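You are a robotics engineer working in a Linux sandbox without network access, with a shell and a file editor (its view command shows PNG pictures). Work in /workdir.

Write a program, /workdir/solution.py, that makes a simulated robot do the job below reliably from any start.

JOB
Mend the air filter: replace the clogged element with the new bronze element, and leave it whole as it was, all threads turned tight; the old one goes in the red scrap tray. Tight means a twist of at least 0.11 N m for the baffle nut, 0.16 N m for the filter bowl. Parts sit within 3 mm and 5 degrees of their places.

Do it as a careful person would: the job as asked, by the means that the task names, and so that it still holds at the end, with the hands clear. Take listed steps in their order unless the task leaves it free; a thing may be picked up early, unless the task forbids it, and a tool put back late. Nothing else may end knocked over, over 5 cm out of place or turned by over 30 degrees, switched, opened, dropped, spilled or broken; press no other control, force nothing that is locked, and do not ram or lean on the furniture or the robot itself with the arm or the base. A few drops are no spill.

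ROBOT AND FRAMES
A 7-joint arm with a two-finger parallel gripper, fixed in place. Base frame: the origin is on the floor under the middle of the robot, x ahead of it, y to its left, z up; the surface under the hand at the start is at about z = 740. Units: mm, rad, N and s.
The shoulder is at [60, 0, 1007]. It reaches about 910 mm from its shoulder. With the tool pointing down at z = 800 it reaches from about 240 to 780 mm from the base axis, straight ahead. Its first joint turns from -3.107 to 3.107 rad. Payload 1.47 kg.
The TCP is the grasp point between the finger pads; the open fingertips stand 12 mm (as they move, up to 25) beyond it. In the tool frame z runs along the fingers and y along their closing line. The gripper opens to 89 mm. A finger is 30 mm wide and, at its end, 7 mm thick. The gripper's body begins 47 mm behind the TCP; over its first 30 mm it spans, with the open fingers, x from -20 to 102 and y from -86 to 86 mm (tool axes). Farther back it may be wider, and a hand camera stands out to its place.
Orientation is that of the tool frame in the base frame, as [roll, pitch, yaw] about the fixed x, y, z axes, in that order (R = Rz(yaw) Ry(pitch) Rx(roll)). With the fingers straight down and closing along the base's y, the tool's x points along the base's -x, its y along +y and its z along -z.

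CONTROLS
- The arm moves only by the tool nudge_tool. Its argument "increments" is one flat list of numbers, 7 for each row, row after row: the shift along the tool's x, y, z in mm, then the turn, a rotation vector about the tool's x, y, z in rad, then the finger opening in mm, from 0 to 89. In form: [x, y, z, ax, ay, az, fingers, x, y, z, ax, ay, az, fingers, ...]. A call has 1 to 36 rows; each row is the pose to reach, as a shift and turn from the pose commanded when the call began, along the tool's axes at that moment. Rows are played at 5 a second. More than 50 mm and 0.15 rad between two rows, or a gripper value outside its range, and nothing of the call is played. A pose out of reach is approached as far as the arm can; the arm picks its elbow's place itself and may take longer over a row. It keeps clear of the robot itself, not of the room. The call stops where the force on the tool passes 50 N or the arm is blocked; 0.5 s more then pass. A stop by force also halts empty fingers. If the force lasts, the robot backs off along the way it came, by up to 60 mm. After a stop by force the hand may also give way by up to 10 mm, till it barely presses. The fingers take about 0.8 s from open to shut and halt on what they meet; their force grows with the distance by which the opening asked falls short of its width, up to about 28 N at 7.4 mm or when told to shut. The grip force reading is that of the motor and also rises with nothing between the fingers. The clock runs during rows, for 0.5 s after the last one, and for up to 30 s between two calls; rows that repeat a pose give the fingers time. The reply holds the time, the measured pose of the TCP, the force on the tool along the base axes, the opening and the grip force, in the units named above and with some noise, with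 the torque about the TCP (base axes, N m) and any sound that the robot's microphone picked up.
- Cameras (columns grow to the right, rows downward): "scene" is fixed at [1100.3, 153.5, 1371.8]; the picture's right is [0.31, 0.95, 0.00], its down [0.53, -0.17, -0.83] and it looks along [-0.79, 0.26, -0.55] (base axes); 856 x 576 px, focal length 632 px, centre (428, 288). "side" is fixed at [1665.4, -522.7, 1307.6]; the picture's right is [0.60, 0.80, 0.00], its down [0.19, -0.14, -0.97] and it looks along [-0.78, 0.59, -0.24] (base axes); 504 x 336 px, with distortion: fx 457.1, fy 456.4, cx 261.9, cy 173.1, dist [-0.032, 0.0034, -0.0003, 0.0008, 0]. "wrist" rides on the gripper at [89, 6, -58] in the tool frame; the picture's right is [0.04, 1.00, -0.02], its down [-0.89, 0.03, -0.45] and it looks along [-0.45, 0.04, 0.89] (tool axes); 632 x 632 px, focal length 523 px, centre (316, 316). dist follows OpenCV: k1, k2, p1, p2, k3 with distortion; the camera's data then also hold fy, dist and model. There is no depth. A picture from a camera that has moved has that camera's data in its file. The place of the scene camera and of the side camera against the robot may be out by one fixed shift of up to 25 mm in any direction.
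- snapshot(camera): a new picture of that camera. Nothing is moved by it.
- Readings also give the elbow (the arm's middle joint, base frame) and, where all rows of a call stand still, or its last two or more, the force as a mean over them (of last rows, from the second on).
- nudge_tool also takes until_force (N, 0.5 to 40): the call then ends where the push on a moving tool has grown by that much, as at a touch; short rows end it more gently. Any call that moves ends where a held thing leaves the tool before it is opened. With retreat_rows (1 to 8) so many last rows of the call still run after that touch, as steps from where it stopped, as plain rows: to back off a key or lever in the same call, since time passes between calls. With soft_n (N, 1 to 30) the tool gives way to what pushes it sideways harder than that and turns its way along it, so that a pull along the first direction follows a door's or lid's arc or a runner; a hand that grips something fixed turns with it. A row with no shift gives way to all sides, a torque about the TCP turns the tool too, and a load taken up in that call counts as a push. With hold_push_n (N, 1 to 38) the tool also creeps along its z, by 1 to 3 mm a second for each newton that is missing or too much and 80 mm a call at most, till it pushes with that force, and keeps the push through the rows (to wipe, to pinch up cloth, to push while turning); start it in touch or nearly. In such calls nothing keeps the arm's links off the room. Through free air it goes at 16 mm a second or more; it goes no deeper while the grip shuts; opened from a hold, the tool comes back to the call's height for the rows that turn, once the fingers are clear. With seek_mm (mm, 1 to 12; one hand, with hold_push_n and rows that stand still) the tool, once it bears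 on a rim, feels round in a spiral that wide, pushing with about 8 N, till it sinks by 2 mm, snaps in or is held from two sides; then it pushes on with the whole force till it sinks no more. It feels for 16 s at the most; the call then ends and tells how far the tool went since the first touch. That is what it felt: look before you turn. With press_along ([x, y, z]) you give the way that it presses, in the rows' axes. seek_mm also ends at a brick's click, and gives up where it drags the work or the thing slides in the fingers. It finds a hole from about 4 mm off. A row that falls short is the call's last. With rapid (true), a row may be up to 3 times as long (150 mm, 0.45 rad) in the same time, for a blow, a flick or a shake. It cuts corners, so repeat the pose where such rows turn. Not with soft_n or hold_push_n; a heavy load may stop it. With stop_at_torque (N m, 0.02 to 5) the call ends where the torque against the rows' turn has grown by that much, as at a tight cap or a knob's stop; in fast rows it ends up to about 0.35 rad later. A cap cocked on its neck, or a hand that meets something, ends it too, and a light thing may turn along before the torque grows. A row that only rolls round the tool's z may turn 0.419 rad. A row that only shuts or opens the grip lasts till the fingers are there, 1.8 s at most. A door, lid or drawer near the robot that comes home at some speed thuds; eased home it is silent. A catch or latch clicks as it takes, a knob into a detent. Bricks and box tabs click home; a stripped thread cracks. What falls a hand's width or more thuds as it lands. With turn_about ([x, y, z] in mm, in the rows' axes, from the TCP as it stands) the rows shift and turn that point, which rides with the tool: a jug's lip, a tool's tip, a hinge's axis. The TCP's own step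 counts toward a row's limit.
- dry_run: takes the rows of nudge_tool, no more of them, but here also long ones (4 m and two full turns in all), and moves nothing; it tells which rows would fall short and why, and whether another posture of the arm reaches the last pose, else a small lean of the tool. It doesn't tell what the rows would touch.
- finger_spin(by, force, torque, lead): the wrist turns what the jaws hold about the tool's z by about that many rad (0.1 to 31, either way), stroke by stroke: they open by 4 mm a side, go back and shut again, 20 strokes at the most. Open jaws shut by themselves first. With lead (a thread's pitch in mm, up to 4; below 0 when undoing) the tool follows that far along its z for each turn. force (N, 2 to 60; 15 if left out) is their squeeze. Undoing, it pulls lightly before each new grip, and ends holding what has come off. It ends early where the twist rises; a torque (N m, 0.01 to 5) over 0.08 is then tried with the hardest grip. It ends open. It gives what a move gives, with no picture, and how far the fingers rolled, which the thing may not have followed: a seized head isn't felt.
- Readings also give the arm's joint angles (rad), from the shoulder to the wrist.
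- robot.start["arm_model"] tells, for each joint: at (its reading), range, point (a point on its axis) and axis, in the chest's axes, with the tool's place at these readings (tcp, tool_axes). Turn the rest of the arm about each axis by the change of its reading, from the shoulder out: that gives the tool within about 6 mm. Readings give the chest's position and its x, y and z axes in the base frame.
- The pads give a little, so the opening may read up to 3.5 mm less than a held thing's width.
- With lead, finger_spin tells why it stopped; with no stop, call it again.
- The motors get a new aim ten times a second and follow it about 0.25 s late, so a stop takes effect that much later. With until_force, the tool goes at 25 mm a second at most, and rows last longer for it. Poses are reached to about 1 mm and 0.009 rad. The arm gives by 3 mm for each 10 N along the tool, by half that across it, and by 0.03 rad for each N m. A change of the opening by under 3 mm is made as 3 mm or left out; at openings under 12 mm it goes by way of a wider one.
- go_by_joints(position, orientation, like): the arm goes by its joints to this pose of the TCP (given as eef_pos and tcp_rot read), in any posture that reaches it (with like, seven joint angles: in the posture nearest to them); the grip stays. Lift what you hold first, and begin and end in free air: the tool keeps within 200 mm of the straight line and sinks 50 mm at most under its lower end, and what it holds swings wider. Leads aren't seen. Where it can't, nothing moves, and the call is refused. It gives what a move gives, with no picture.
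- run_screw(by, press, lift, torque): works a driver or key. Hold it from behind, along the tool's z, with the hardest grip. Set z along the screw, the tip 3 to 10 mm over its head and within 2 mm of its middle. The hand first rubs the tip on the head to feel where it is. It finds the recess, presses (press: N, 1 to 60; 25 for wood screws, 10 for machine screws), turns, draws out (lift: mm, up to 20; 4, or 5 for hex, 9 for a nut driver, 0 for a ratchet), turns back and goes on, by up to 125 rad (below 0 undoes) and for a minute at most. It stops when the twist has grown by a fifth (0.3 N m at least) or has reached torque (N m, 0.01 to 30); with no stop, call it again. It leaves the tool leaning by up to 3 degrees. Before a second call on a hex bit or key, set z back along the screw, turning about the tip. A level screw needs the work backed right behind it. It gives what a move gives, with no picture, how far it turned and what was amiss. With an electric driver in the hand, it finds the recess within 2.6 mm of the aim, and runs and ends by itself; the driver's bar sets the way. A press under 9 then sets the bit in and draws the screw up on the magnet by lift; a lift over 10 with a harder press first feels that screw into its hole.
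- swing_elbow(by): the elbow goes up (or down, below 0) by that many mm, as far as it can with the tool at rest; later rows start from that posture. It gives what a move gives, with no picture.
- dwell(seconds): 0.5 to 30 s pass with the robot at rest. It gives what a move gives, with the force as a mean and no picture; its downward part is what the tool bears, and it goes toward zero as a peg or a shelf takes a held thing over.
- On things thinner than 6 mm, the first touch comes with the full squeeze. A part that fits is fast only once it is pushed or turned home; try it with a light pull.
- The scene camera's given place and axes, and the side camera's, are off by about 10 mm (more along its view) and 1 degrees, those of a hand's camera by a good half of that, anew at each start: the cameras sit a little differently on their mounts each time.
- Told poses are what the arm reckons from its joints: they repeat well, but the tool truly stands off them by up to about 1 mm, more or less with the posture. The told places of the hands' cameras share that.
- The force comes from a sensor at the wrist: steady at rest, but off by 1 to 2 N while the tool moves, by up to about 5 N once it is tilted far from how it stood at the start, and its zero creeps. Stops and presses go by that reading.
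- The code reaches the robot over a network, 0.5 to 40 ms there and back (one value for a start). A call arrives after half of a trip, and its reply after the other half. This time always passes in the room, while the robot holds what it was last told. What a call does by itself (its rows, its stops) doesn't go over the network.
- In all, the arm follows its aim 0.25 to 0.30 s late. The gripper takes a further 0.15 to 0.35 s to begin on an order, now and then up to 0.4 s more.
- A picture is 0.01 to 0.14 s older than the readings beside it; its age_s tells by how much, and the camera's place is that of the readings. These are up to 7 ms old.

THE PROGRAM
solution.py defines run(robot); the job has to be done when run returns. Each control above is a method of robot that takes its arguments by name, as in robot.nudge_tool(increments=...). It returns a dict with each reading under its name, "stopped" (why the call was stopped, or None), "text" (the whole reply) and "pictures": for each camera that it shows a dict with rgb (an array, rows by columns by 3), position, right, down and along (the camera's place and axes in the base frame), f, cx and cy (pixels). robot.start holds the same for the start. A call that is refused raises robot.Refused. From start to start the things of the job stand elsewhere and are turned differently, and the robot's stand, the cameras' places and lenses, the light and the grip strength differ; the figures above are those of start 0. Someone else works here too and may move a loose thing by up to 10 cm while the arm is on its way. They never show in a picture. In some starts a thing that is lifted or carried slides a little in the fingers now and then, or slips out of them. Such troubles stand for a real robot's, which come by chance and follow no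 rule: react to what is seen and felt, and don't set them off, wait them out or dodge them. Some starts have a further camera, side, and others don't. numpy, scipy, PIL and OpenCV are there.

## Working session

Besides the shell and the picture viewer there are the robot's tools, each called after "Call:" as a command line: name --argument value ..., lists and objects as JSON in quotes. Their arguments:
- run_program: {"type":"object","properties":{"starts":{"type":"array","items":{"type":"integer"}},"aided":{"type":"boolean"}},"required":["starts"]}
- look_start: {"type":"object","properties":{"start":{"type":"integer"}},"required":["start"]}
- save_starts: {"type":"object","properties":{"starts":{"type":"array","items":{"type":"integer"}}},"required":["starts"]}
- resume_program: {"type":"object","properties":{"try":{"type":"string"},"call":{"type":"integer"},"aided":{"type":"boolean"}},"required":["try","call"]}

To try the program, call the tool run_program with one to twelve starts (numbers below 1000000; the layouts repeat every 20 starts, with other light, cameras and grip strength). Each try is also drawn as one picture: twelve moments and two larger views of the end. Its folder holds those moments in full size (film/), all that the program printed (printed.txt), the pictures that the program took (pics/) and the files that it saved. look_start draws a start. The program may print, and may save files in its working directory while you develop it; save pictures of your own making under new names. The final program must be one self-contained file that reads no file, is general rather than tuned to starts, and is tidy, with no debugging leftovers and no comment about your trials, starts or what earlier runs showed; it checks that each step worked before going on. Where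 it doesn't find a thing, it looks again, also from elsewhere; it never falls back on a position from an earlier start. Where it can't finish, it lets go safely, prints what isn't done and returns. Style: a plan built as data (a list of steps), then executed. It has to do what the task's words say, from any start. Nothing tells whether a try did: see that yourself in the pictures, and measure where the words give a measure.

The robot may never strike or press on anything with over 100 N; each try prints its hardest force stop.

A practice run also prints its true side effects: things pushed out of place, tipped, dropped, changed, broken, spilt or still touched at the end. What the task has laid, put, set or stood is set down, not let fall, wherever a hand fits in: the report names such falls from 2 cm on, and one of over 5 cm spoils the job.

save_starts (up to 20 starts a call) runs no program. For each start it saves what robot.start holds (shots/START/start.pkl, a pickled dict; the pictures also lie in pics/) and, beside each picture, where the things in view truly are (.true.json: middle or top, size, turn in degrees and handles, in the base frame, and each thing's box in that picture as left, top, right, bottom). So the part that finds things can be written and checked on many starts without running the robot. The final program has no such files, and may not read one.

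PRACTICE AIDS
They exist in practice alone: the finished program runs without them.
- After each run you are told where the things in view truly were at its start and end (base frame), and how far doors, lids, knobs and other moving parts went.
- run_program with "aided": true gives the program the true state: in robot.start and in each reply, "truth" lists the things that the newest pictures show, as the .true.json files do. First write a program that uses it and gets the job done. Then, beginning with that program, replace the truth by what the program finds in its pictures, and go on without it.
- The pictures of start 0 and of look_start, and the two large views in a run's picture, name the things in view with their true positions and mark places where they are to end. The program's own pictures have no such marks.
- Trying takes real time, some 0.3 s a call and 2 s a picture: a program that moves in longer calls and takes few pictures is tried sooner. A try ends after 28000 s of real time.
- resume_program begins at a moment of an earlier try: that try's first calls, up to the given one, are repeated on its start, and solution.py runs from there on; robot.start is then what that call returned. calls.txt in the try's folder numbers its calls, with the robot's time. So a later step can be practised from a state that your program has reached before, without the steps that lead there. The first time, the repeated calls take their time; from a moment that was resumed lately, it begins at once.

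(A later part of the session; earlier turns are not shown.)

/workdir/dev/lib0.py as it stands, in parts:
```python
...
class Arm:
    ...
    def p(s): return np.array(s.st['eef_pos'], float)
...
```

Call:
run_program --starts '[7,8,9,10,11,12,13,14]' --aided true

```text
start 7: the program ran to its end; ended at 643 s after 150 calls; force stops 0; side effects: none; picture: runs/012_start7/film.png
truly, at the start (base frame, mm): bronze element middle [189.0, 540.0, 767.0], turned 128.0 degrees; baffle nut middle [143.0, 466.0, 855.0], turned -37.0 degrees; filter bowl middle [143.0, 466.0, 848.0], turned 114.0 degrees; clogged element middle [143.0, 466.0, 825.0], turned 1.0 degrees; red scrap tray top [421.0, 537.0, 750.0], turned 46.0 degrees
truly, at the end (base frame, mm): bronze element middle [144.0, 466.0, 825.0], turned 151.0 degrees; baffle nut middle [143.0, 466.0, 853.0], turned -172.0 degrees; filter bowl middle [143.0, 466.0, 848.0], turned -114.0 degrees; clogged element middle [421.0, 536.0, 771.0], turned 58.0 degrees; red scrap tray top [421.0, 537.0, 750.0], turned 46.0 degrees; filter leaflet middle [217.0, 774.0, 879.0], turned 4.0 degrees; scrap tray middle [421.0, 537.0, 761.0], turned 46.0 degrees
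bowl -15.1 9.6 it has come off its ; nut -32.7 11.6 it has come off its ; z 101.0; z 133.8; nut 38.1 -6.6 the twist at the wri; z 121.8; bowl 15.8 -3.8 the twist at the wri;

start 8: the program ran to its end; ended at 645 s after 148 calls; force stops 0; side effects: none; picture: runs/012_start8/film.png
truly, at the start (base frame, mm): bronze element middle [426.0, -129.0, 763.0], turned 30.0 degrees; baffle nut middle [436.0, 28.0, 850.0], turned 71.0 degrees; filter bowl middle [436.0, 28.0, 845.0], turned -151.0 degrees; clogged element middle [436.0, 28.0, 821.0], turned -77.0 degrees; red scrap tray top [393.0, -308.0, 746.0], turned -67.0 degrees; scrap tray middle [393.0, -308.0, 757.0], turned -67.0 degrees
truly, at the end (base frame, mm): bronze element middle [435.0, 28.0, 821.0], turned 77.0 degrees; baffle nut middle [436.0, 28.0, 849.0], turned 121.0 degrees; filter bowl middle [436.0, 28.0, 843.0], turned 79.0 degrees; clogged element middle [393.0, -308.0, 767.0], turned -54.0 degrees; red scrap tray top [393.0, -308.0, 746.0], turned -67.0 degrees; filter leaflet middle [749.0, 15.0, 875.0], turned -85.0 degrees; scrap tray middle [393.0, -308.0, 757.0], turned -67.0 degrees
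bowl -16.2 10.7 it has come off its ; nut -35.1 11.4 it has come off its ; z 101.6; z 133.5; nut 37.8 -7.7 the twist at the wri; z 121.5; bowl 16.0 -4.8 the twist at the wri;

start 9: the program ran to its end; ended at 659 s after 150 calls; force stops 0; side effects: none; picture: runs/012_start9/film.png
truly, at the start (base frame, mm): bronze element middle [285.0, 308.0, 765.0], turned 116.0 degrees; baffle nut middle [263.0, 437.0, 853.0], turned -144.0 degrees; filter bowl middle [263.0, 437.0, 847.0], turned -137.0 degrees; clogged element middle [263.0, 437.0, 823.0], turned -13.0 degrees; red scrap tray top [437.0, 295.0, 748.0], turned -93.0 degrees
truly, at the end (base frame, mm): bronze element middle [264.0, 436.0, 823.0], turned -115.0 degrees; baffle nut middle [263.0, 437.0, 851.0], turned -98.0 degrees; filter bowl middle [263.0, 437.0, 845.0], turned -36.0 degrees; clogged element middle [437.0, 295.0, 769.0], turned -74.0 degrees; red scrap tray top [437.0, 295.0, 748.0], turned -93.0 degrees; filter leaflet middle [418.0, 657.0, 877.0], turned -15.0 degrees; scrap tray middle [437.0, 295.0, 759.0], turned -93.0 degrees
bowl -20.9 11.6 it has come off its ; nut -29.5 11.6 it has come off its ; z 101.9; z 132.9; nut 37.6 -5.9 the twist at the wri; z 121.5; bowl 15.6 -4.0 the twist at the wri;

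start 10: the program ran to its end; ended at 722 s after 151 calls; force stops 0; side effects: none; picture: runs/012_start10/film.png
truly, at the start (base frame, mm): bronze element middle [667.0, 9.0, 763.0], turned -137.0 degrees; baffle nut middle [476.0, 257.0, 849.0], turned -36.0 degrees; filter bowl middle [476.0, 257.0, 845.0], turned -102.0 degrees; clogged element middle [476.0, 257.0, 821.0], turned -36.0 degrees; red scrap tray top [641.0, 149.0, 746.0], turned 25.0 degrees; scrap tray middle [641.0, 149.0, 757.0], turned 25.0 degrees
truly, at the end (base frame, mm): bronze element middle [476.0, 256.0, 821.0], turned -75.0 degrees; baffle nut middle [476.0, 257.0, 849.0], turned -3.0 degrees; filter bowl middle [476.0, 257.0, 844.0], turned -151.0 degrees; clogged element middle [642.0, 149.0, 767.0], turned -134.0 degrees; red scrap tray top [641.0, 149.0, 746.0], turned 25.0 degrees; scrap tray middle [641.0, 149.0, 757.0], turned 25.0 degrees; filter leaflet middle [780.0, 381.0, 875.0], turned -27.0 degrees
bowl -18.8 12.0 it has come off its ; nut -42.2 13.7 it has come off its ; z 101.9; z 133.9; nut 37.6 -6.4 the twist at the wri; z 121.9; bowl 15.8 -2.7 the twist at the wri;

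start 11: the program ran to its end; ended at 619 s after 149 calls; force stops 0; side effects: none; picture: runs/012_start11/film.png
truly, at the start (base frame, mm): bronze element middle [654.0, 233.0, 762.0], turned 105.0 degrees; baffle nut middle [296.0, 420.0, 850.0], turned 158.0 degrees; filter bowl middle [296.0, 420.0, 844.0], turned -119.0 degrees; clogged element middle [296.0, 420.0, 820.0], turned -6.0 degrees; red scrap tray top [551.0, 482.0, 745.0], turned 170.0 degrees
truly, at the end (base frame, mm): bronze element middle [296.0, 420.0, 820.0], turned 142.0 degrees; baffle nut middle [296.0, 420.0, 848.0], turned -151.0 degrees; filter bowl middle [296.0, 420.0, 842.0], turned 14.0 degrees; clogged element middle [551.0, 482.0, 766.0], turned 11.0 degrees; red scrap tray top [551.0, 482.0, 745.0], turned 170.0 degrees; scrap tray middle [551.0, 482.0, 756.0], turned 170.0 degrees; filter leaflet middle [445.0, 712.0, 874.0], turned 5.0 degrees
bowl -15.1 10.8 it has come off its ; nut -29.5 10.1 it has come off its ; z 102.1; z 133.3; nut 37.6 -6.8 the twist at the wri; z 121.7; bowl 15.8 -4.8 the twist at the wri;

start 12: the program ran to its end; ended at 704 s after 150 calls; force stops 0; side effects: none; picture: runs/012_start12/film.png
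truly, at the start (base frame, mm): bronze element middle [541.0, 429.0, 752.0], turned 148.0 degrees; baffle nut middle [301.0, 619.0, 838.0], turned -53.0 degrees; filter bowl middle [301.0, 619.0, 832.0], turned -53.0 degrees; clogged element middle [301.0, 619.0, 810.0], turned -53.0 degrees; red scrap tray top [314.0, 450.0, 735.0], turned 26.0 degrees; scrap tray middle [314.0, 450.0, 746.0], turned 26.0 degrees
truly, at the end (base frame, mm): bronze element middle [301.0, 618.0, 810.0], turned -39.0 degrees; baffle nut middle [301.0, 619.0, 838.0], turned -14.0 degrees; filter bowl middle [301.0, 619.0, 832.0], turned -97.0 degrees; clogged element middle [315.0, 451.0, 756.0], turned -4.0 degrees; red scrap tray top [314.0, 450.0, 735.0], turned 26.0 degrees; filter leaflet middle [515.0, 717.0, 864.0], turned -53.0 degrees; scrap tray middle [314.0, 450.0, 746.0], turned 26.0 degrees
bowl -17.9 10.9 it has come off its ; nut -41.7 13.6 it has come off its ; z 102.5; z 133.1; nut 37.4 -8.4 the twist at the wri; z 120.7; bowl 15.4 -4.8 the twist at the wri;

start 13: the program ran to its end; ended at 705 s after 152 calls; force stops 0; side effects: none; picture: runs/012_start13/film.png
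truly, at the start (base frame, mm): bronze element middle [258.0, 408.0, 752.0], turned -63.0 degrees; baffle nut middle [24.0, 504.0, 838.0], turned 6.0 degrees; filter bowl middle [24.0, 504.0, 833.0], turned 161.0 degrees; clogged element middle [24.0, 504.0, 810.0], turned 6.0 degrees; red scrap tray top [183.0, 547.0, 735.0], turned 127.0 degrees; scrap tray middle [183.0, 547.0, 746.0], turned 127.0 degrees
truly, at the end (base frame, mm): bronze element middle [25.0, 503.0, 810.0], turned -51.0 degrees; baffle nut middle [24.0, 504.0, 838.0], turned 51.0 degrees; filter bowl middle [24.0, 504.0, 832.0], turned 119.0 degrees; clogged element middle [184.0, 548.0, 756.0], turned -44.0 degrees; red scrap tray top [183.0, 547.0, 735.0], turned 127.0 degrees; scrap tray middle [183.0, 547.0, 746.0], turned 127.0 degrees; filter leaflet middle [39.0, 816.0, 864.0], turned -4.0 degrees
bowl -18.3 10.7 it has come off its ; nut -42.0 13.9 it has come off its ; z 101.5; z 133.7; nut 37.6 -6.4 the twist at the wri; z 121.6; bowl 15.8 -4.1 the twist at the wri;

start 14: the program ran to its end; ended at 654 s after 150 calls; force stops 0; side effects: none; picture: runs/012_start14/film.png
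truly, at the start (base frame, mm): bronze element middle [259.0, 451.0, 758.0], turned -33.0 degrees; baffle nut middle [32.0, 465.0, 845.0], turned -57.0 degrees; filter bowl middle [32.0, 465.0, 838.0], turned 7.0 degrees; clogged element middle [32.0, 465.0, 816.0], turned 7.0 degrees; red scrap tray top [179.0, 526.0, 741.0], turned -160.0 degrees; filter leaflet middle [-14.0, 773.0, 870.0], turned -1.0 degrees; scrap tray middle [179.0, 526.0, 752.0], turned -160.0 degrees
truly, at the end (base frame, mm): bronze element middle [33.0, 464.0, 816.0], turned -52.0 degrees; baffle nut middle [32.0, 465.0, 844.0], turned 140.0 degrees; filter bowl middle [32.0, 465.0, 839.0], turned -37.0 degrees; clogged element middle [179.0, 525.0, 762.0], turned 25.0 degrees; red scrap tray top [179.0, 526.0, 741.0], turned -160.0 degrees; scrap tray middle [179.0, 526.0, 752.0], turned -160.0 degrees; filter leaflet middle [-14.0, 773.0, 870.0], turned -1.0 degrees
bowl -18.3 10.2 it has come off its ; nut -32.7 12.0 it has come off its ; z 102.2; z 136.5; nut 38.1 -6.0 the twist at the wri; z 121.6; bowl 15.7 -3.8 the twist at the wri;
```

```bash
cd /workdir
cat > dev/data.py <<'EOF'
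import pickle,glob,cv2,numpy as np
def load(path):
    d=pickle.load(open(path,'rb'))
    for e in d['log']: e['pic']['rgb']=cv2.imdecode(e['pic']['rgb'],1)
    return d
PATHS={int(p.split('start')[1].split('/')[0]):p for p in glob.glob('/workdir/runs/009_start*/log.pkl')+glob.glob('/workdir/runs/012_start*/log.pkl')}
def sheet(ims,n,w,out):
    ims=[cv2.resize(i,(w,int(w*i.shape[0]/i.shape[1])),interpolation=cv2.INTER_AREA) for i in ims]
    h=max(i.shape[0] for i in ims); ims=[np.pad(i,((0,h-i.shape[0]),(0,0),(0,0))) for i in ims]
    while len(ims)%n: ims.append(np.zeros_like(ims[0]))
    cv2.imwrite(out,np.vstack([np.hstack(ims[i:i+n]) for i in range(0,len(ims),n)])[:,:,::-1])
EOF
cd dev; python3 -c "
from data import *
ims=[]
for s in (2,6,7,12):
    d=load(PATHS[s]); ims+=[e['pic']['rgb'] for e in d['log'] if e['tag'] in('survey','close')][:6]
print([e['tag'] for e in d['log']])
sheet(ims,6,300,'../tmp/a.png')
"
```

```text
['survey', 'survey', 'survey', 'survey', 'close', 'close', 'close', 'scene', 'at filter bowl', 'off filter bowl', 'lifted filter bowl', 'over filter bowl', 'low filter bowl', 'above filter bowl', 'high filter bowl', 'nut on', 'nut on', 'off baffle nut', 'lifted baffle nut', 'over baffle nut', 'low baffle nut', 'above baffle nut', 'high baffle nut', 'old on', 'gripped clogged element', 'lifted clogged element', 'over clogged element', 'low clogged element', 'above clogged element', 'high clogged element', 'high bronze element', 'above bronze element', 'at bronze element', 'gripped bronze element', 'lifted bronze element', 'over filter bronze element', 'new on', 'high baffle nut', 'above baffle nut', 'at baffle nut', 'gripped baffle nut', 'lifted baffle nut', 'over filter baffle nut', 'nut back', 'high filter bowl', 'above filter bowl', 'at filter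 bowl', 'gripped filter bowl', 'lifted filter bowl', 'over filter filter bowl', 'done']
```

View /workdir/tmp/a.png

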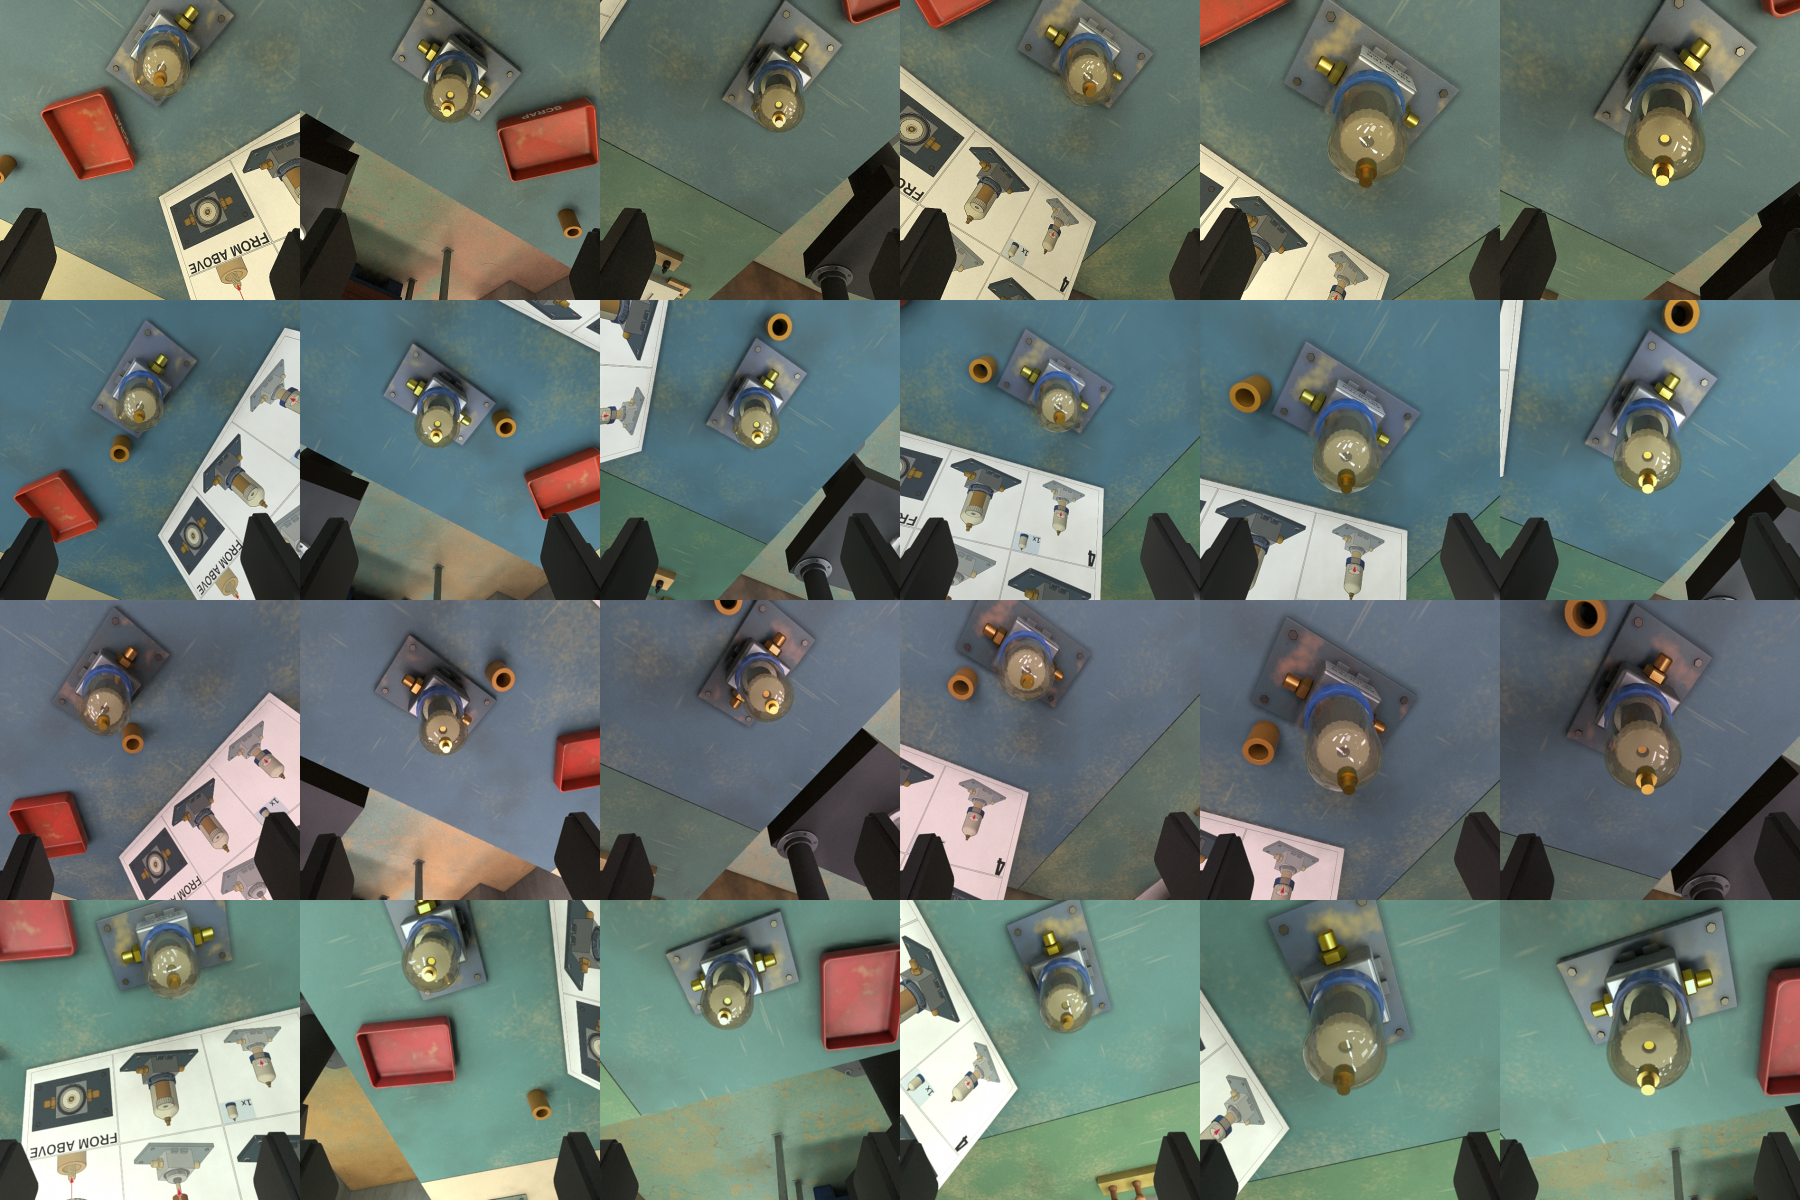

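```bash
cd /workdir/dev; cat > p0_head.py <<'EOF'
import itertools
import math
from dataclasses import dataclass

import cv2
import numpy as np
from scipy.ndimage import map_coordinates
from scipy.optimize import least_squares
from scipy.spatial.transform import Rotation

UP = np.array([0.0, 0.0, 1.0])
EOF
cat > p2_view.py <<'EOF'


class View:
    """A picture and its camera, corrected by the mount's error (shift, turn)."""

    def __init__(self, picture, mount=np.zeros(6)):
        self.picture = picture
        self.rgb = np.asarray(picture["rgb"])
        self.f = picture["f"]
        self.centre = np.array([picture["cx"], picture["cy"]]) - 0.5
        axes = np.column_stack([picture[k] for k in ("right", "down", "along")])
        self.eye = np.asarray(picture["position"]) + axes @ mount[:3]
        self.axes = axes @ Rotation.from_rotvec(mount[3:]).as_matrix()

    def project(self, points):
        seen = (np.asarray(points) - self.eye) @ self.axes
        return self.centre + self.f * seen[..., :2] / np.maximum(seen[..., 2:], 1.0)

    def on_plane(self, pixels, z):
        flat = (np.asarray(pixels, float) - self.centre) / self.f
        rays = np.concatenate([flat, np.ones_like(flat[..., :1])], -1) @ self.axes.T
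        return self.eye + rays * (z - self.eye[2]) / np.minimum(rays[..., 2:], -0.05)

    def shows(self, pixels, margin=0):
        size = np.array(self.rgb.shape[1::-1])
        return ((pixels >= margin) & (pixels <= size - 1 - margin)).all(-1)

    def rectify(self, image, grid):
        """The image's values at the points of a grid, and where there are any."""
        pixels = self.project(grid).astype(np.float32)
        values = cv2.remap(image, pixels[..., 0], pixels[..., 1], cv2.INTER_LINEAR)
        return values, self.shows(pixels, 2)


def level_grid(middle, z, reach, cell):
    steps = np.arange(-reach, reach + cell / 2, cell)
    x, y = np.meshgrid(middle[0] + steps, middle[1] + steps)
    return np.dstack([x, y, np.full_like(x, z)])


def texture_matches(views, middle, z, search):
    """Spots of the bench's wear that two views share: (view, view, pixels, pixels)."""
    grid, half = level_grid(middle, z, 280, 0.8), 24
    maps = []
    for view in views:
        red = np.log(view.rgb[..., 0].astype(np.float32) + 10)
        flat, valid = view.rectify(red, grid)
        smooth = cv2.GaussianBlur(flat, (0, 0), 7)
        detail = np.clip(cv2.GaussianBlur(flat, (0, 0), 1) - smooth, -0.15, 0.15)
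        valid = cv2.erode(valid.astype(np.uint8), np.ones((2 * half + 9,) * 2, np.uint8))
        maps.append((detail, valid))
    matches, edge = [], half + search
    spots = range(edge, len(grid) - edge, 30)
    for i, j in itertools.combinations(range(len(views)), 2):
        (one, valid_one), (two, valid_two) = maps[i], maps[j]
        pairs = []
        for r, c in itertools.product(spots, spots):
            if not (valid_one[r, c] and valid_two[r, c]):
                continue
            score = cv2.matchTemplate(two[r - edge:r + edge + 1, c - edge:c + edge + 1],
                                      one[r - half:r + half + 1, c - half:c + half + 1],
                                      cv2.TM_CCOEFF_NORMED)
            _, best, _, (u, v) = cv2.minMaxLoc(score)
            if best < 0.6 or not (0 < u < 2 * search and 0 < v < 2 * search):
                continue
            around = np.array([score[v, u - 1:u + 2], score[v - 1:v + 2, u]])
            bend = 2 * best - around[:, 0] - around[:, 2]
            if bend.min() > 0.02:
                shift = np.array([u, v]) - search + (around[:, 2] - around[:, 0]) / (2 * bend)
                pairs.append([grid[r, c], grid[r, c] + [*(0.8 * shift), 0]])
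        if pairs:
            pairs = np.array(pairs)
            matches.append((i, j, views[i].project(pairs[:, 0]), views[j].project(pairs[:, 1])))
    return matches


def calibrate(pictures, middle, z, z_spread):
    """The hand camera's mount error and the bench's height, from how its wear lines up."""
    spread = np.array([5, 5, 5, 0.01, 0.01, 0.01, z_spread])
    expected = np.array([0, 0, 0, 0, 0, 0, z], float)
    best = expected

    def gaps(x):
        views = [View(p, x[:6]) for p in pictures]
        return np.concatenate([(views[i].on_plane(a, x[6]) - views[j].on_plane(b, x[6]))[:, :2]
                               for i, j, a, b in matches])

    for search, scales in ((36, (8, 3, 1)), (6, (0.5, 0.3))):
        matches = texture_matches([View(p, best[:6]) for p in pictures], middle, best[6], search)
        if not matches:
            return best[:6], best[6], 0
        for scale in scales:
            best = least_squares(lambda x: np.r_[gaps(x).ravel(), 0.3 * (x - expected) / spread],
                                 best, x_scale=spread, loss="cauchy", f_scale=scale).x
    return best[:6], best[6], int((np.linalg.norm(gaps(best), axis=1) < 1).sum())
EOF
cat > t_cal.py <<'EOF'
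from data import *
import time
exec(open('p0_head.py').read()+open('p2_view.py').read())
out={}
for s in sorted(PATHS):
    d=load(PATHS[s]); P=[e['pic'] for e in d['log'] if e['tag'] in('survey','close')]
    t=time.time(); m,z,n=calibrate(P,d['F'],740,10); t=time.time()-t
    m2,z2,n2=calibrate(P[:5],d['F'],740,10)
    v=View(P[0]); dz=(v.axes@m[:3])[2]
    mm=m.copy(); mm[:3]+=v.axes.T@UP*(d['T']-z); out[s]=mm
    print(s,np.round(mm[:3],1),np.round(m[3:]*1e3,1),round(z-d['T'],1),n,round(t,1),'| 5 views',np.round((m2-m)[:3],1),np.round((m2-m)[3:]*1e3,1),round(z2-z,1),n2)
pickle.dump(out,open('mounts.pkl','wb'))
EOF
python3 t_cal.py
```

```text
1 [  8.2   6.  -12.8] [ 1.2 -7.4  5.5] 21.8 500 1.3 | 5 views [ 0.6 -1.6  3.2] [ 0.7 -3.   5.1] -4.0 327
2 [-0.3 -4.2  1. ] [7.  1.3 5.5] -50.6 375 1.2 | 5 views [  4.2 -16.3  25.2] [ 1.3 -9.1 12.3] -30.9 250
4 [-5.2 -3.5 -3.2] [-4.4  7.1  7.3] 21.0 773 1.5 | 5 views [-3.8  1.8 -2.7] [ -2.6  18.  -34.9] 3.8 463
5 [5.4 2.9 6.1] [-4.1  5.6 -3.5] 1.0 1054 1.7 | 5 views [-0.7  2.4 -4.2] [ 0.4  2.7 -5.8] 5.2 665
6 [  3.    3.2 -13.5] [-4.2 -6.4  0.2] 12.1 905 1.6 | 5 views [  1.2  10.2 -21. ] [-0.9 -3.7  6.9] 23.1 471
7 [-2.4  0.4 -2.2] [4.9 5.4 1.3] -6.6 451 1.2 | 5 views [-0.5 -1.6  2.9] [0.2 0.4 0.3] -3.1 291
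8 [-2.7 -2.5  7.2] [1.2 0.5 6.9] 0.1 523 1.1 | 5 views [-1.6  5.5 -8.2] [-1.3  5.5 -7.7] 10.7 312
9 [-3.7 -1.6 -4.8] [ 0.7  8.2 -0.7] 17.3 336 1.1 | 5 views [ 1.5 -9.6 17.6] [ 2.1  1.5 -2.6] -20.1 197
10 [ -1.4   1.  -10.4] [ -6.7 -11.9  10.7] 31.6 503 1.3 | 5 views [  0.1  11.6 -20. ] [ -0.5   4.2 -11.2] 23.1 289
11 [-3.3 -0.9 -8.9] [  5.8   2.4 -11.6] 56.6 321 1.2 | 5 views [  0.2  18.  -30.2] [  0.7   6.4 -11.6] 35.3 206
12 [ 1.8 -8.3 -7.3] [6.2 2.4 5.7] -7.7 403 1.0 | 5 views [-0.2  1.  -3.5] [-1.9  1.6 -3.4] 2.6 220
13 [-1.3 -1.7 -4. ] [  3.4  -4.1 -12.9] 24.6 709 1.4 | 5 views [-0.4 -6.5 10.8] [-0.9 -0.   0.2] -12.2 464
14 [ 6.   1.7 -0.1] [ 5.2  2.4 -4.9] 13.2 386 1.1 | 5 views [ 0.9 -5.8 10.1] [ 1.3 -4.2  7.1] -12.9 240
```

```bash
cd /workdir/dev; python3 - <<'EOF'
s=open('p2_view.py').read()
i=s.index('def calibrate')
s=s[:i]+'''def calibrate(pictures, middle):
    """The hand camera's mount error and the bench's height, from how its wear lines up.

    Upright views cannot tell a higher camera from a lower bench; a touch settles that later.
    """
    spread = np.array([5, 5, 0.01, 0.01, 0.01, 15])
    level = View(pictures[0]).axes.T[:, :2]

    def unpack(x):
        x = x * spread
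        return np.r_[level @ x[:2], x[2:5]], NOMINAL_BENCH + x[5]

    def gaps(x):
        mount, z = unpack(x)
        views = [View(p, mount) for p in pictures]
        return np.concatenate([views[j].project(views[i].on_plane(a, z)) - b
                               for i, j, a, b in matches])

    best = np.zeros(6)
    for search, scales in ((36, (20, 6, 2)), (6, (1, 0.6))):
        mount, z = unpack(best)
        matches = texture_matches([View(p, mount) for p in pictures], middle, z, search)
        if not matches:
            return mount, z, 0
        for scale in scales:
            best = least_squares(lambda x: np.r_[gaps(x).ravel(), 0.5 * x], best,
                                 loss="cauchy", f_scale=scale).x
    return *unpack(best), int((np.linalg.norm(gaps(best), axis=1) < 1.5).sum())
'''
open('p2_view.py','w').write(s)
open('p0_head.py','a').write("NOMINAL_BENCH = 740.0\n")
s=open('t_cal.py').read().replace(",740,10","")
open('t_cal.py','w').write(s)
EOF
python3 t_cal.py
```

```text
1 [  8.3   5.9 -12.9] [ 0.9 -5.9  1.4] -14.0 490 1.2 | 5 views [0.9 0.4 0.2] [ 1.2 -4.9  8.2] -0.4 324
2 [ 0.3 -3.9  0.8] [ 7.5 -0.3  7.2] 2.8 379 1.1 | 5 views [0.5 0.1 0. ] [ 0.7 -2.9  4.5] -0.1 250
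4 [-3.7 -3.8 -3.3] [-4.2  0.9 17.4] -1.4 754 1.4 | 5 views [-5.2  0.4  0.4] [ -3.7  26.2 -51.1] 0.5 457
5 [5.3 3.  6. ] [-4.   6.  -4.3] 4.3 1045 1.5 | 5 views [-0.3  0.2  0.1] [ 0.1  2.3 -5.7] 0.7 653
6 [  2.7   3.4 -13.5] [-3.8 -5.4 -1. ] -13.6 893 1.6 | 5 views [ 0.7 -0.3 -0.1] [-0.4 -3.9  7.9] -0.6 470
7 [-2.6  0.3 -2.1] [4.7 5.9 1.3] -1.8 444 1.2 | 5 views [-0.1  0.2  0.1] [ 0.4  0.2 -0.1] 0.3 292
8 [-2.7 -2.5  7.3] [1.3 1.  6.1] 7.2 530 1.1 | 5 views [-0.6 -0.1  0. ] [-0.9  3.9 -5. ] 0.6 308
9 [-3.9 -2.  -4.8] [0.2 8.4 0.2] -3.4 317 1.0 | 5 views [-0.3  1.1  0.7] [ 2.6  2.9 -5.2] -0.2 194
10 [ -2.4   1.2 -10.4] [-6.3 -5.4 -0.6] -9.5 482 1.3 | 5 views [1.1 0.5 0.3] [ 1.3 -2.9  1.8] 0.4 278
11 [-3.  -1.1 -9.2] [ 5.5  1.3 -9.5] -7.3 317 1.1 | 5 views [-0.2  0.1  0.1] [-0.1  1.1 -1.3] 0.9 201
12 [ 1.9 -8.2 -7.3] [6.3 1.3 8.1] -1.6 380 1.0 | 5 views [-0.  -1.  -0.6] [-2.   1.9 -5.1] -1.1 218
13 [-1.4 -2.  -3.7] [  2.9  -3.2 -14.9] -2.1 701 1.4 | 5 views [ 0.6 -0.1 -0.1] [-0.5 -2.7  4.1] 0.0 461
14 [ 6.   1.6 -0.3] [ 4.9  2.1 -4.2] -1.0 379 1.0 | 5 views [0.6 0.4 0.3] [ 1.6 -3.4  5.8] -1.0 242
```

```bash
cd /workdir/dev; cat > t_cal.py <<'EOF'
from data import *
exec(open('p0_head.py').read()+open('p2_view.py').read())
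out={}
for s in sorted(PATHS):
    d=load(PATHS[s]); P=[e['pic'] for e in d['log'] if e['tag'] in('survey','close','high filter bowl','high baffle nut','high clogged element')]
    m,z,n=calibrate(P,d['F'])
    v=View(P[0]); m[:3]+=v.axes.T@UP*(d['T']-z); out[s]=m
pickle.dump(out,open('mounts.pkl','wb'))
EOF
python3 t_cal.py; cat > t_col.py <<'EOF'
from data import *
exec(open('p0_head.py').read()+open('p2_view.py').read())
M=pickle.load(open('mounts.pkl','rb'))
def fmt(px):
    px=px.astype(float)+1; l=np.log(px)
    return '%3d %5.2f %5.2f'%(np.median(px.max(1)),np.median(l[:,0]-l[:,1]),np.median(l[:,2]-l[:,1]))
def side(v,c,r,z0,z1):
    a=math.atan2(*(v.eye-c)[1::-1]); P=np.array([[c[0]+r*math.cos(a+t),c[1]+r*math.sin(a+t),z] for t in np.linspace(-.9,.9,20) for z in np.linspace(z0,z1,5)])
    return get(v,P)
def top(v,c,r,z): return get(v,np.array([[c[0]+r*math.cos(t),c[1]+r*math.sin(t),z] for t in np.linspace(0,6.3,40)]))
def get(v,P):
    u=np.round(v.project(P)).astype(int); u=u[v.shows(u)]; return v.rgb[u[:,1],u[:,0]]
print('   table          | collar         | bronze side    | bronze top     | nut side       | nut top        | old side       | old top        | tray')
ims=[]
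for s in sorted(PATHS):
    d=load(PATHS[s]); T=d['T']; E={e['tag']:e for e in d['log']}; o=[]
    def V(t,n): return View(E[t]['pic'],M[s]),np.array(E[t]['known'][n]['centre'],float)
    v,c=V('above filter bowl','filter bowl'); o+=[top(v,c,50,T),side(v,c,28,T+3,T+12)]
    v,c=V('above bronze element','bronze element'); o+=[side(v,c,15,T+4,T+38),top(v,c,12.5,T+42)]
    v,c=V('above baffle nut','baffle nut'); o+=[side(v,c,17,T+3,T+11),top(v,c,12.5,T+14)]
    v,c=V('above clogged element','clogged element'); o+=[side(v,c,15,T+8,T+42),top(v,c,12.5,T+46),top(v,c,32,T+4)]
    print('%2d'%s,' | '.join(fmt(p) for p in o))
    if s in (1,2,7,12): ims+=[E[t]['pic']['rgb'] for t in ('above filter bowl','over filter filter bowl','over filter baffle nut','over filter bronze element','new on','above clogged element')]
sheet(ims,6,300,'../tmp/a.png')
EOF
python3 t_col.py
```

```text
   table          | collar         | bronze side    | bronze top     | nut side       | nut top        | old side       | old top        | tray
 1  88 -0.20 -0.10 |  41 -0.46  0.21 |  60  0.32 -0.69 | 161  0.37 -0.60 |  63  0.00 -0.25 | 212  0.02 -0.13 |  44  0.19 -0.14 |  52  0.08 -0.12 | 150  0.95 -0.04
 2  88 -0.15 -0.10 |  38 -0.53  0.16 |  55  0.29 -0.79 | 155  0.39 -0.75 | 111  0.04 -0.22 | 199  0.06 -0.21 |  29  0.51 -0.31 |  54  0.15 -0.21 | 147  0.56 -0.28
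 4 106 -0.14  0.11 |  39 -0.42  0.35 |  62  0.24 -0.69 | 165  0.32 -0.69 |  74  0.00 -0.07 | 170  0.04 -0.05 |  25  0.60 -0.29 |  55  0.10 -0.04 | 144  0.52 -0.06
 5  99 -0.29 -0.06 |  60 -0.46  0.37 |  62  0.21 -0.69 | 157  0.28 -0.69 | 117 -0.04 -0.08 | 197 -0.01 -0.07 |  22  0.63 -0.43 |  52  0.04 -0.04 | 146  0.49 -0.09
 6 115 -0.32  0.09 |  69 -0.62  0.40 |  82  0.27 -0.89 | 163  0.33 -0.99 | 163 -0.03 -0.08 | 222 -0.00 -0.08 |  48  0.14 -0.13 |  57  0.06 -0.08 | 153  0.87 -0.30
 7 103 -0.09  0.11 |  50 -0.36  0.37 |  65  0.39 -0.65 | 167  0.44 -0.60 | 130  0.10 -0.05 | 211  0.12 -0.04 |  33  0.56 -0.19 |  63  0.18 -0.04 | 171  0.64 -0.04
 8  73 -0.19  0.02 |  40 -0.51  0.33 |  60  0.30 -0.80 | 163  0.37 -0.73 |  75 -0.02 -0.16 | 181  0.03 -0.10 |  23  0.66 -0.34 |  47  0.09 -0.11 | 125  0.61 -0.09
 9 104 -0.20  0.14 |  62 -0.50  0.43 | 121  0.29 -0.79 | 154  0.35 -0.99 |  92 -0.03 -0.05 | 219  0.00 -0.01 |  43  0.34 -0.15 |  65  0.06 -0.02 | 168  0.70 -0.02
10  93 -0.19  0.17 |  44 -0.43  0.37 |  79  0.27 -0.54 | 143  0.35 -0.62 |  92  0.00  0.00 | 188  0.03  0.01 |  48  0.15 -0.03 |  51  0.06  0.03 | 134  0.86 -0.13
11  86 -0.26  0.03 |  63 -0.57  0.35 |  58  0.29 -0.74 | 151  0.38 -0.74 |  65 -0.05 -0.12 | 169  0.01 -0.07 |  21  0.81 -0.29 |  52  0.09 -0.07 | 133  0.52  0.00
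12 113 -0.31 -0.10 |  46 -0.44  0.19 | 118  0.23 -0.67 | 153  0.30 -0.75 |  66 -0.06 -0.19 | 219 -0.03 -0.11 |  41  0.27 -0.17 |  64  0.03 -0.11 | 167  0.64 -0.08
13  85 -0.25 -0.07 |  43 -0.51  0.28 |  55  0.38 -0.96 | 162  0.38 -0.77 |  98 -0.01 -0.15 | 193  0.02 -0.12 |  30  0.48 -0.29 |  54  0.10 -0.16 | 145  0.56 -0.18
14 107 -0.27  0.08 |  66 -0.53  0.32 |  68  0.33 -0.57 | 201  0.29 -0.56 |  85 -0.04 -0.17 | 219 -0.02 -0.08 |  30  0.55 -0.20 |  63  0.04 -0.07 | 154  0.47  0.00
```

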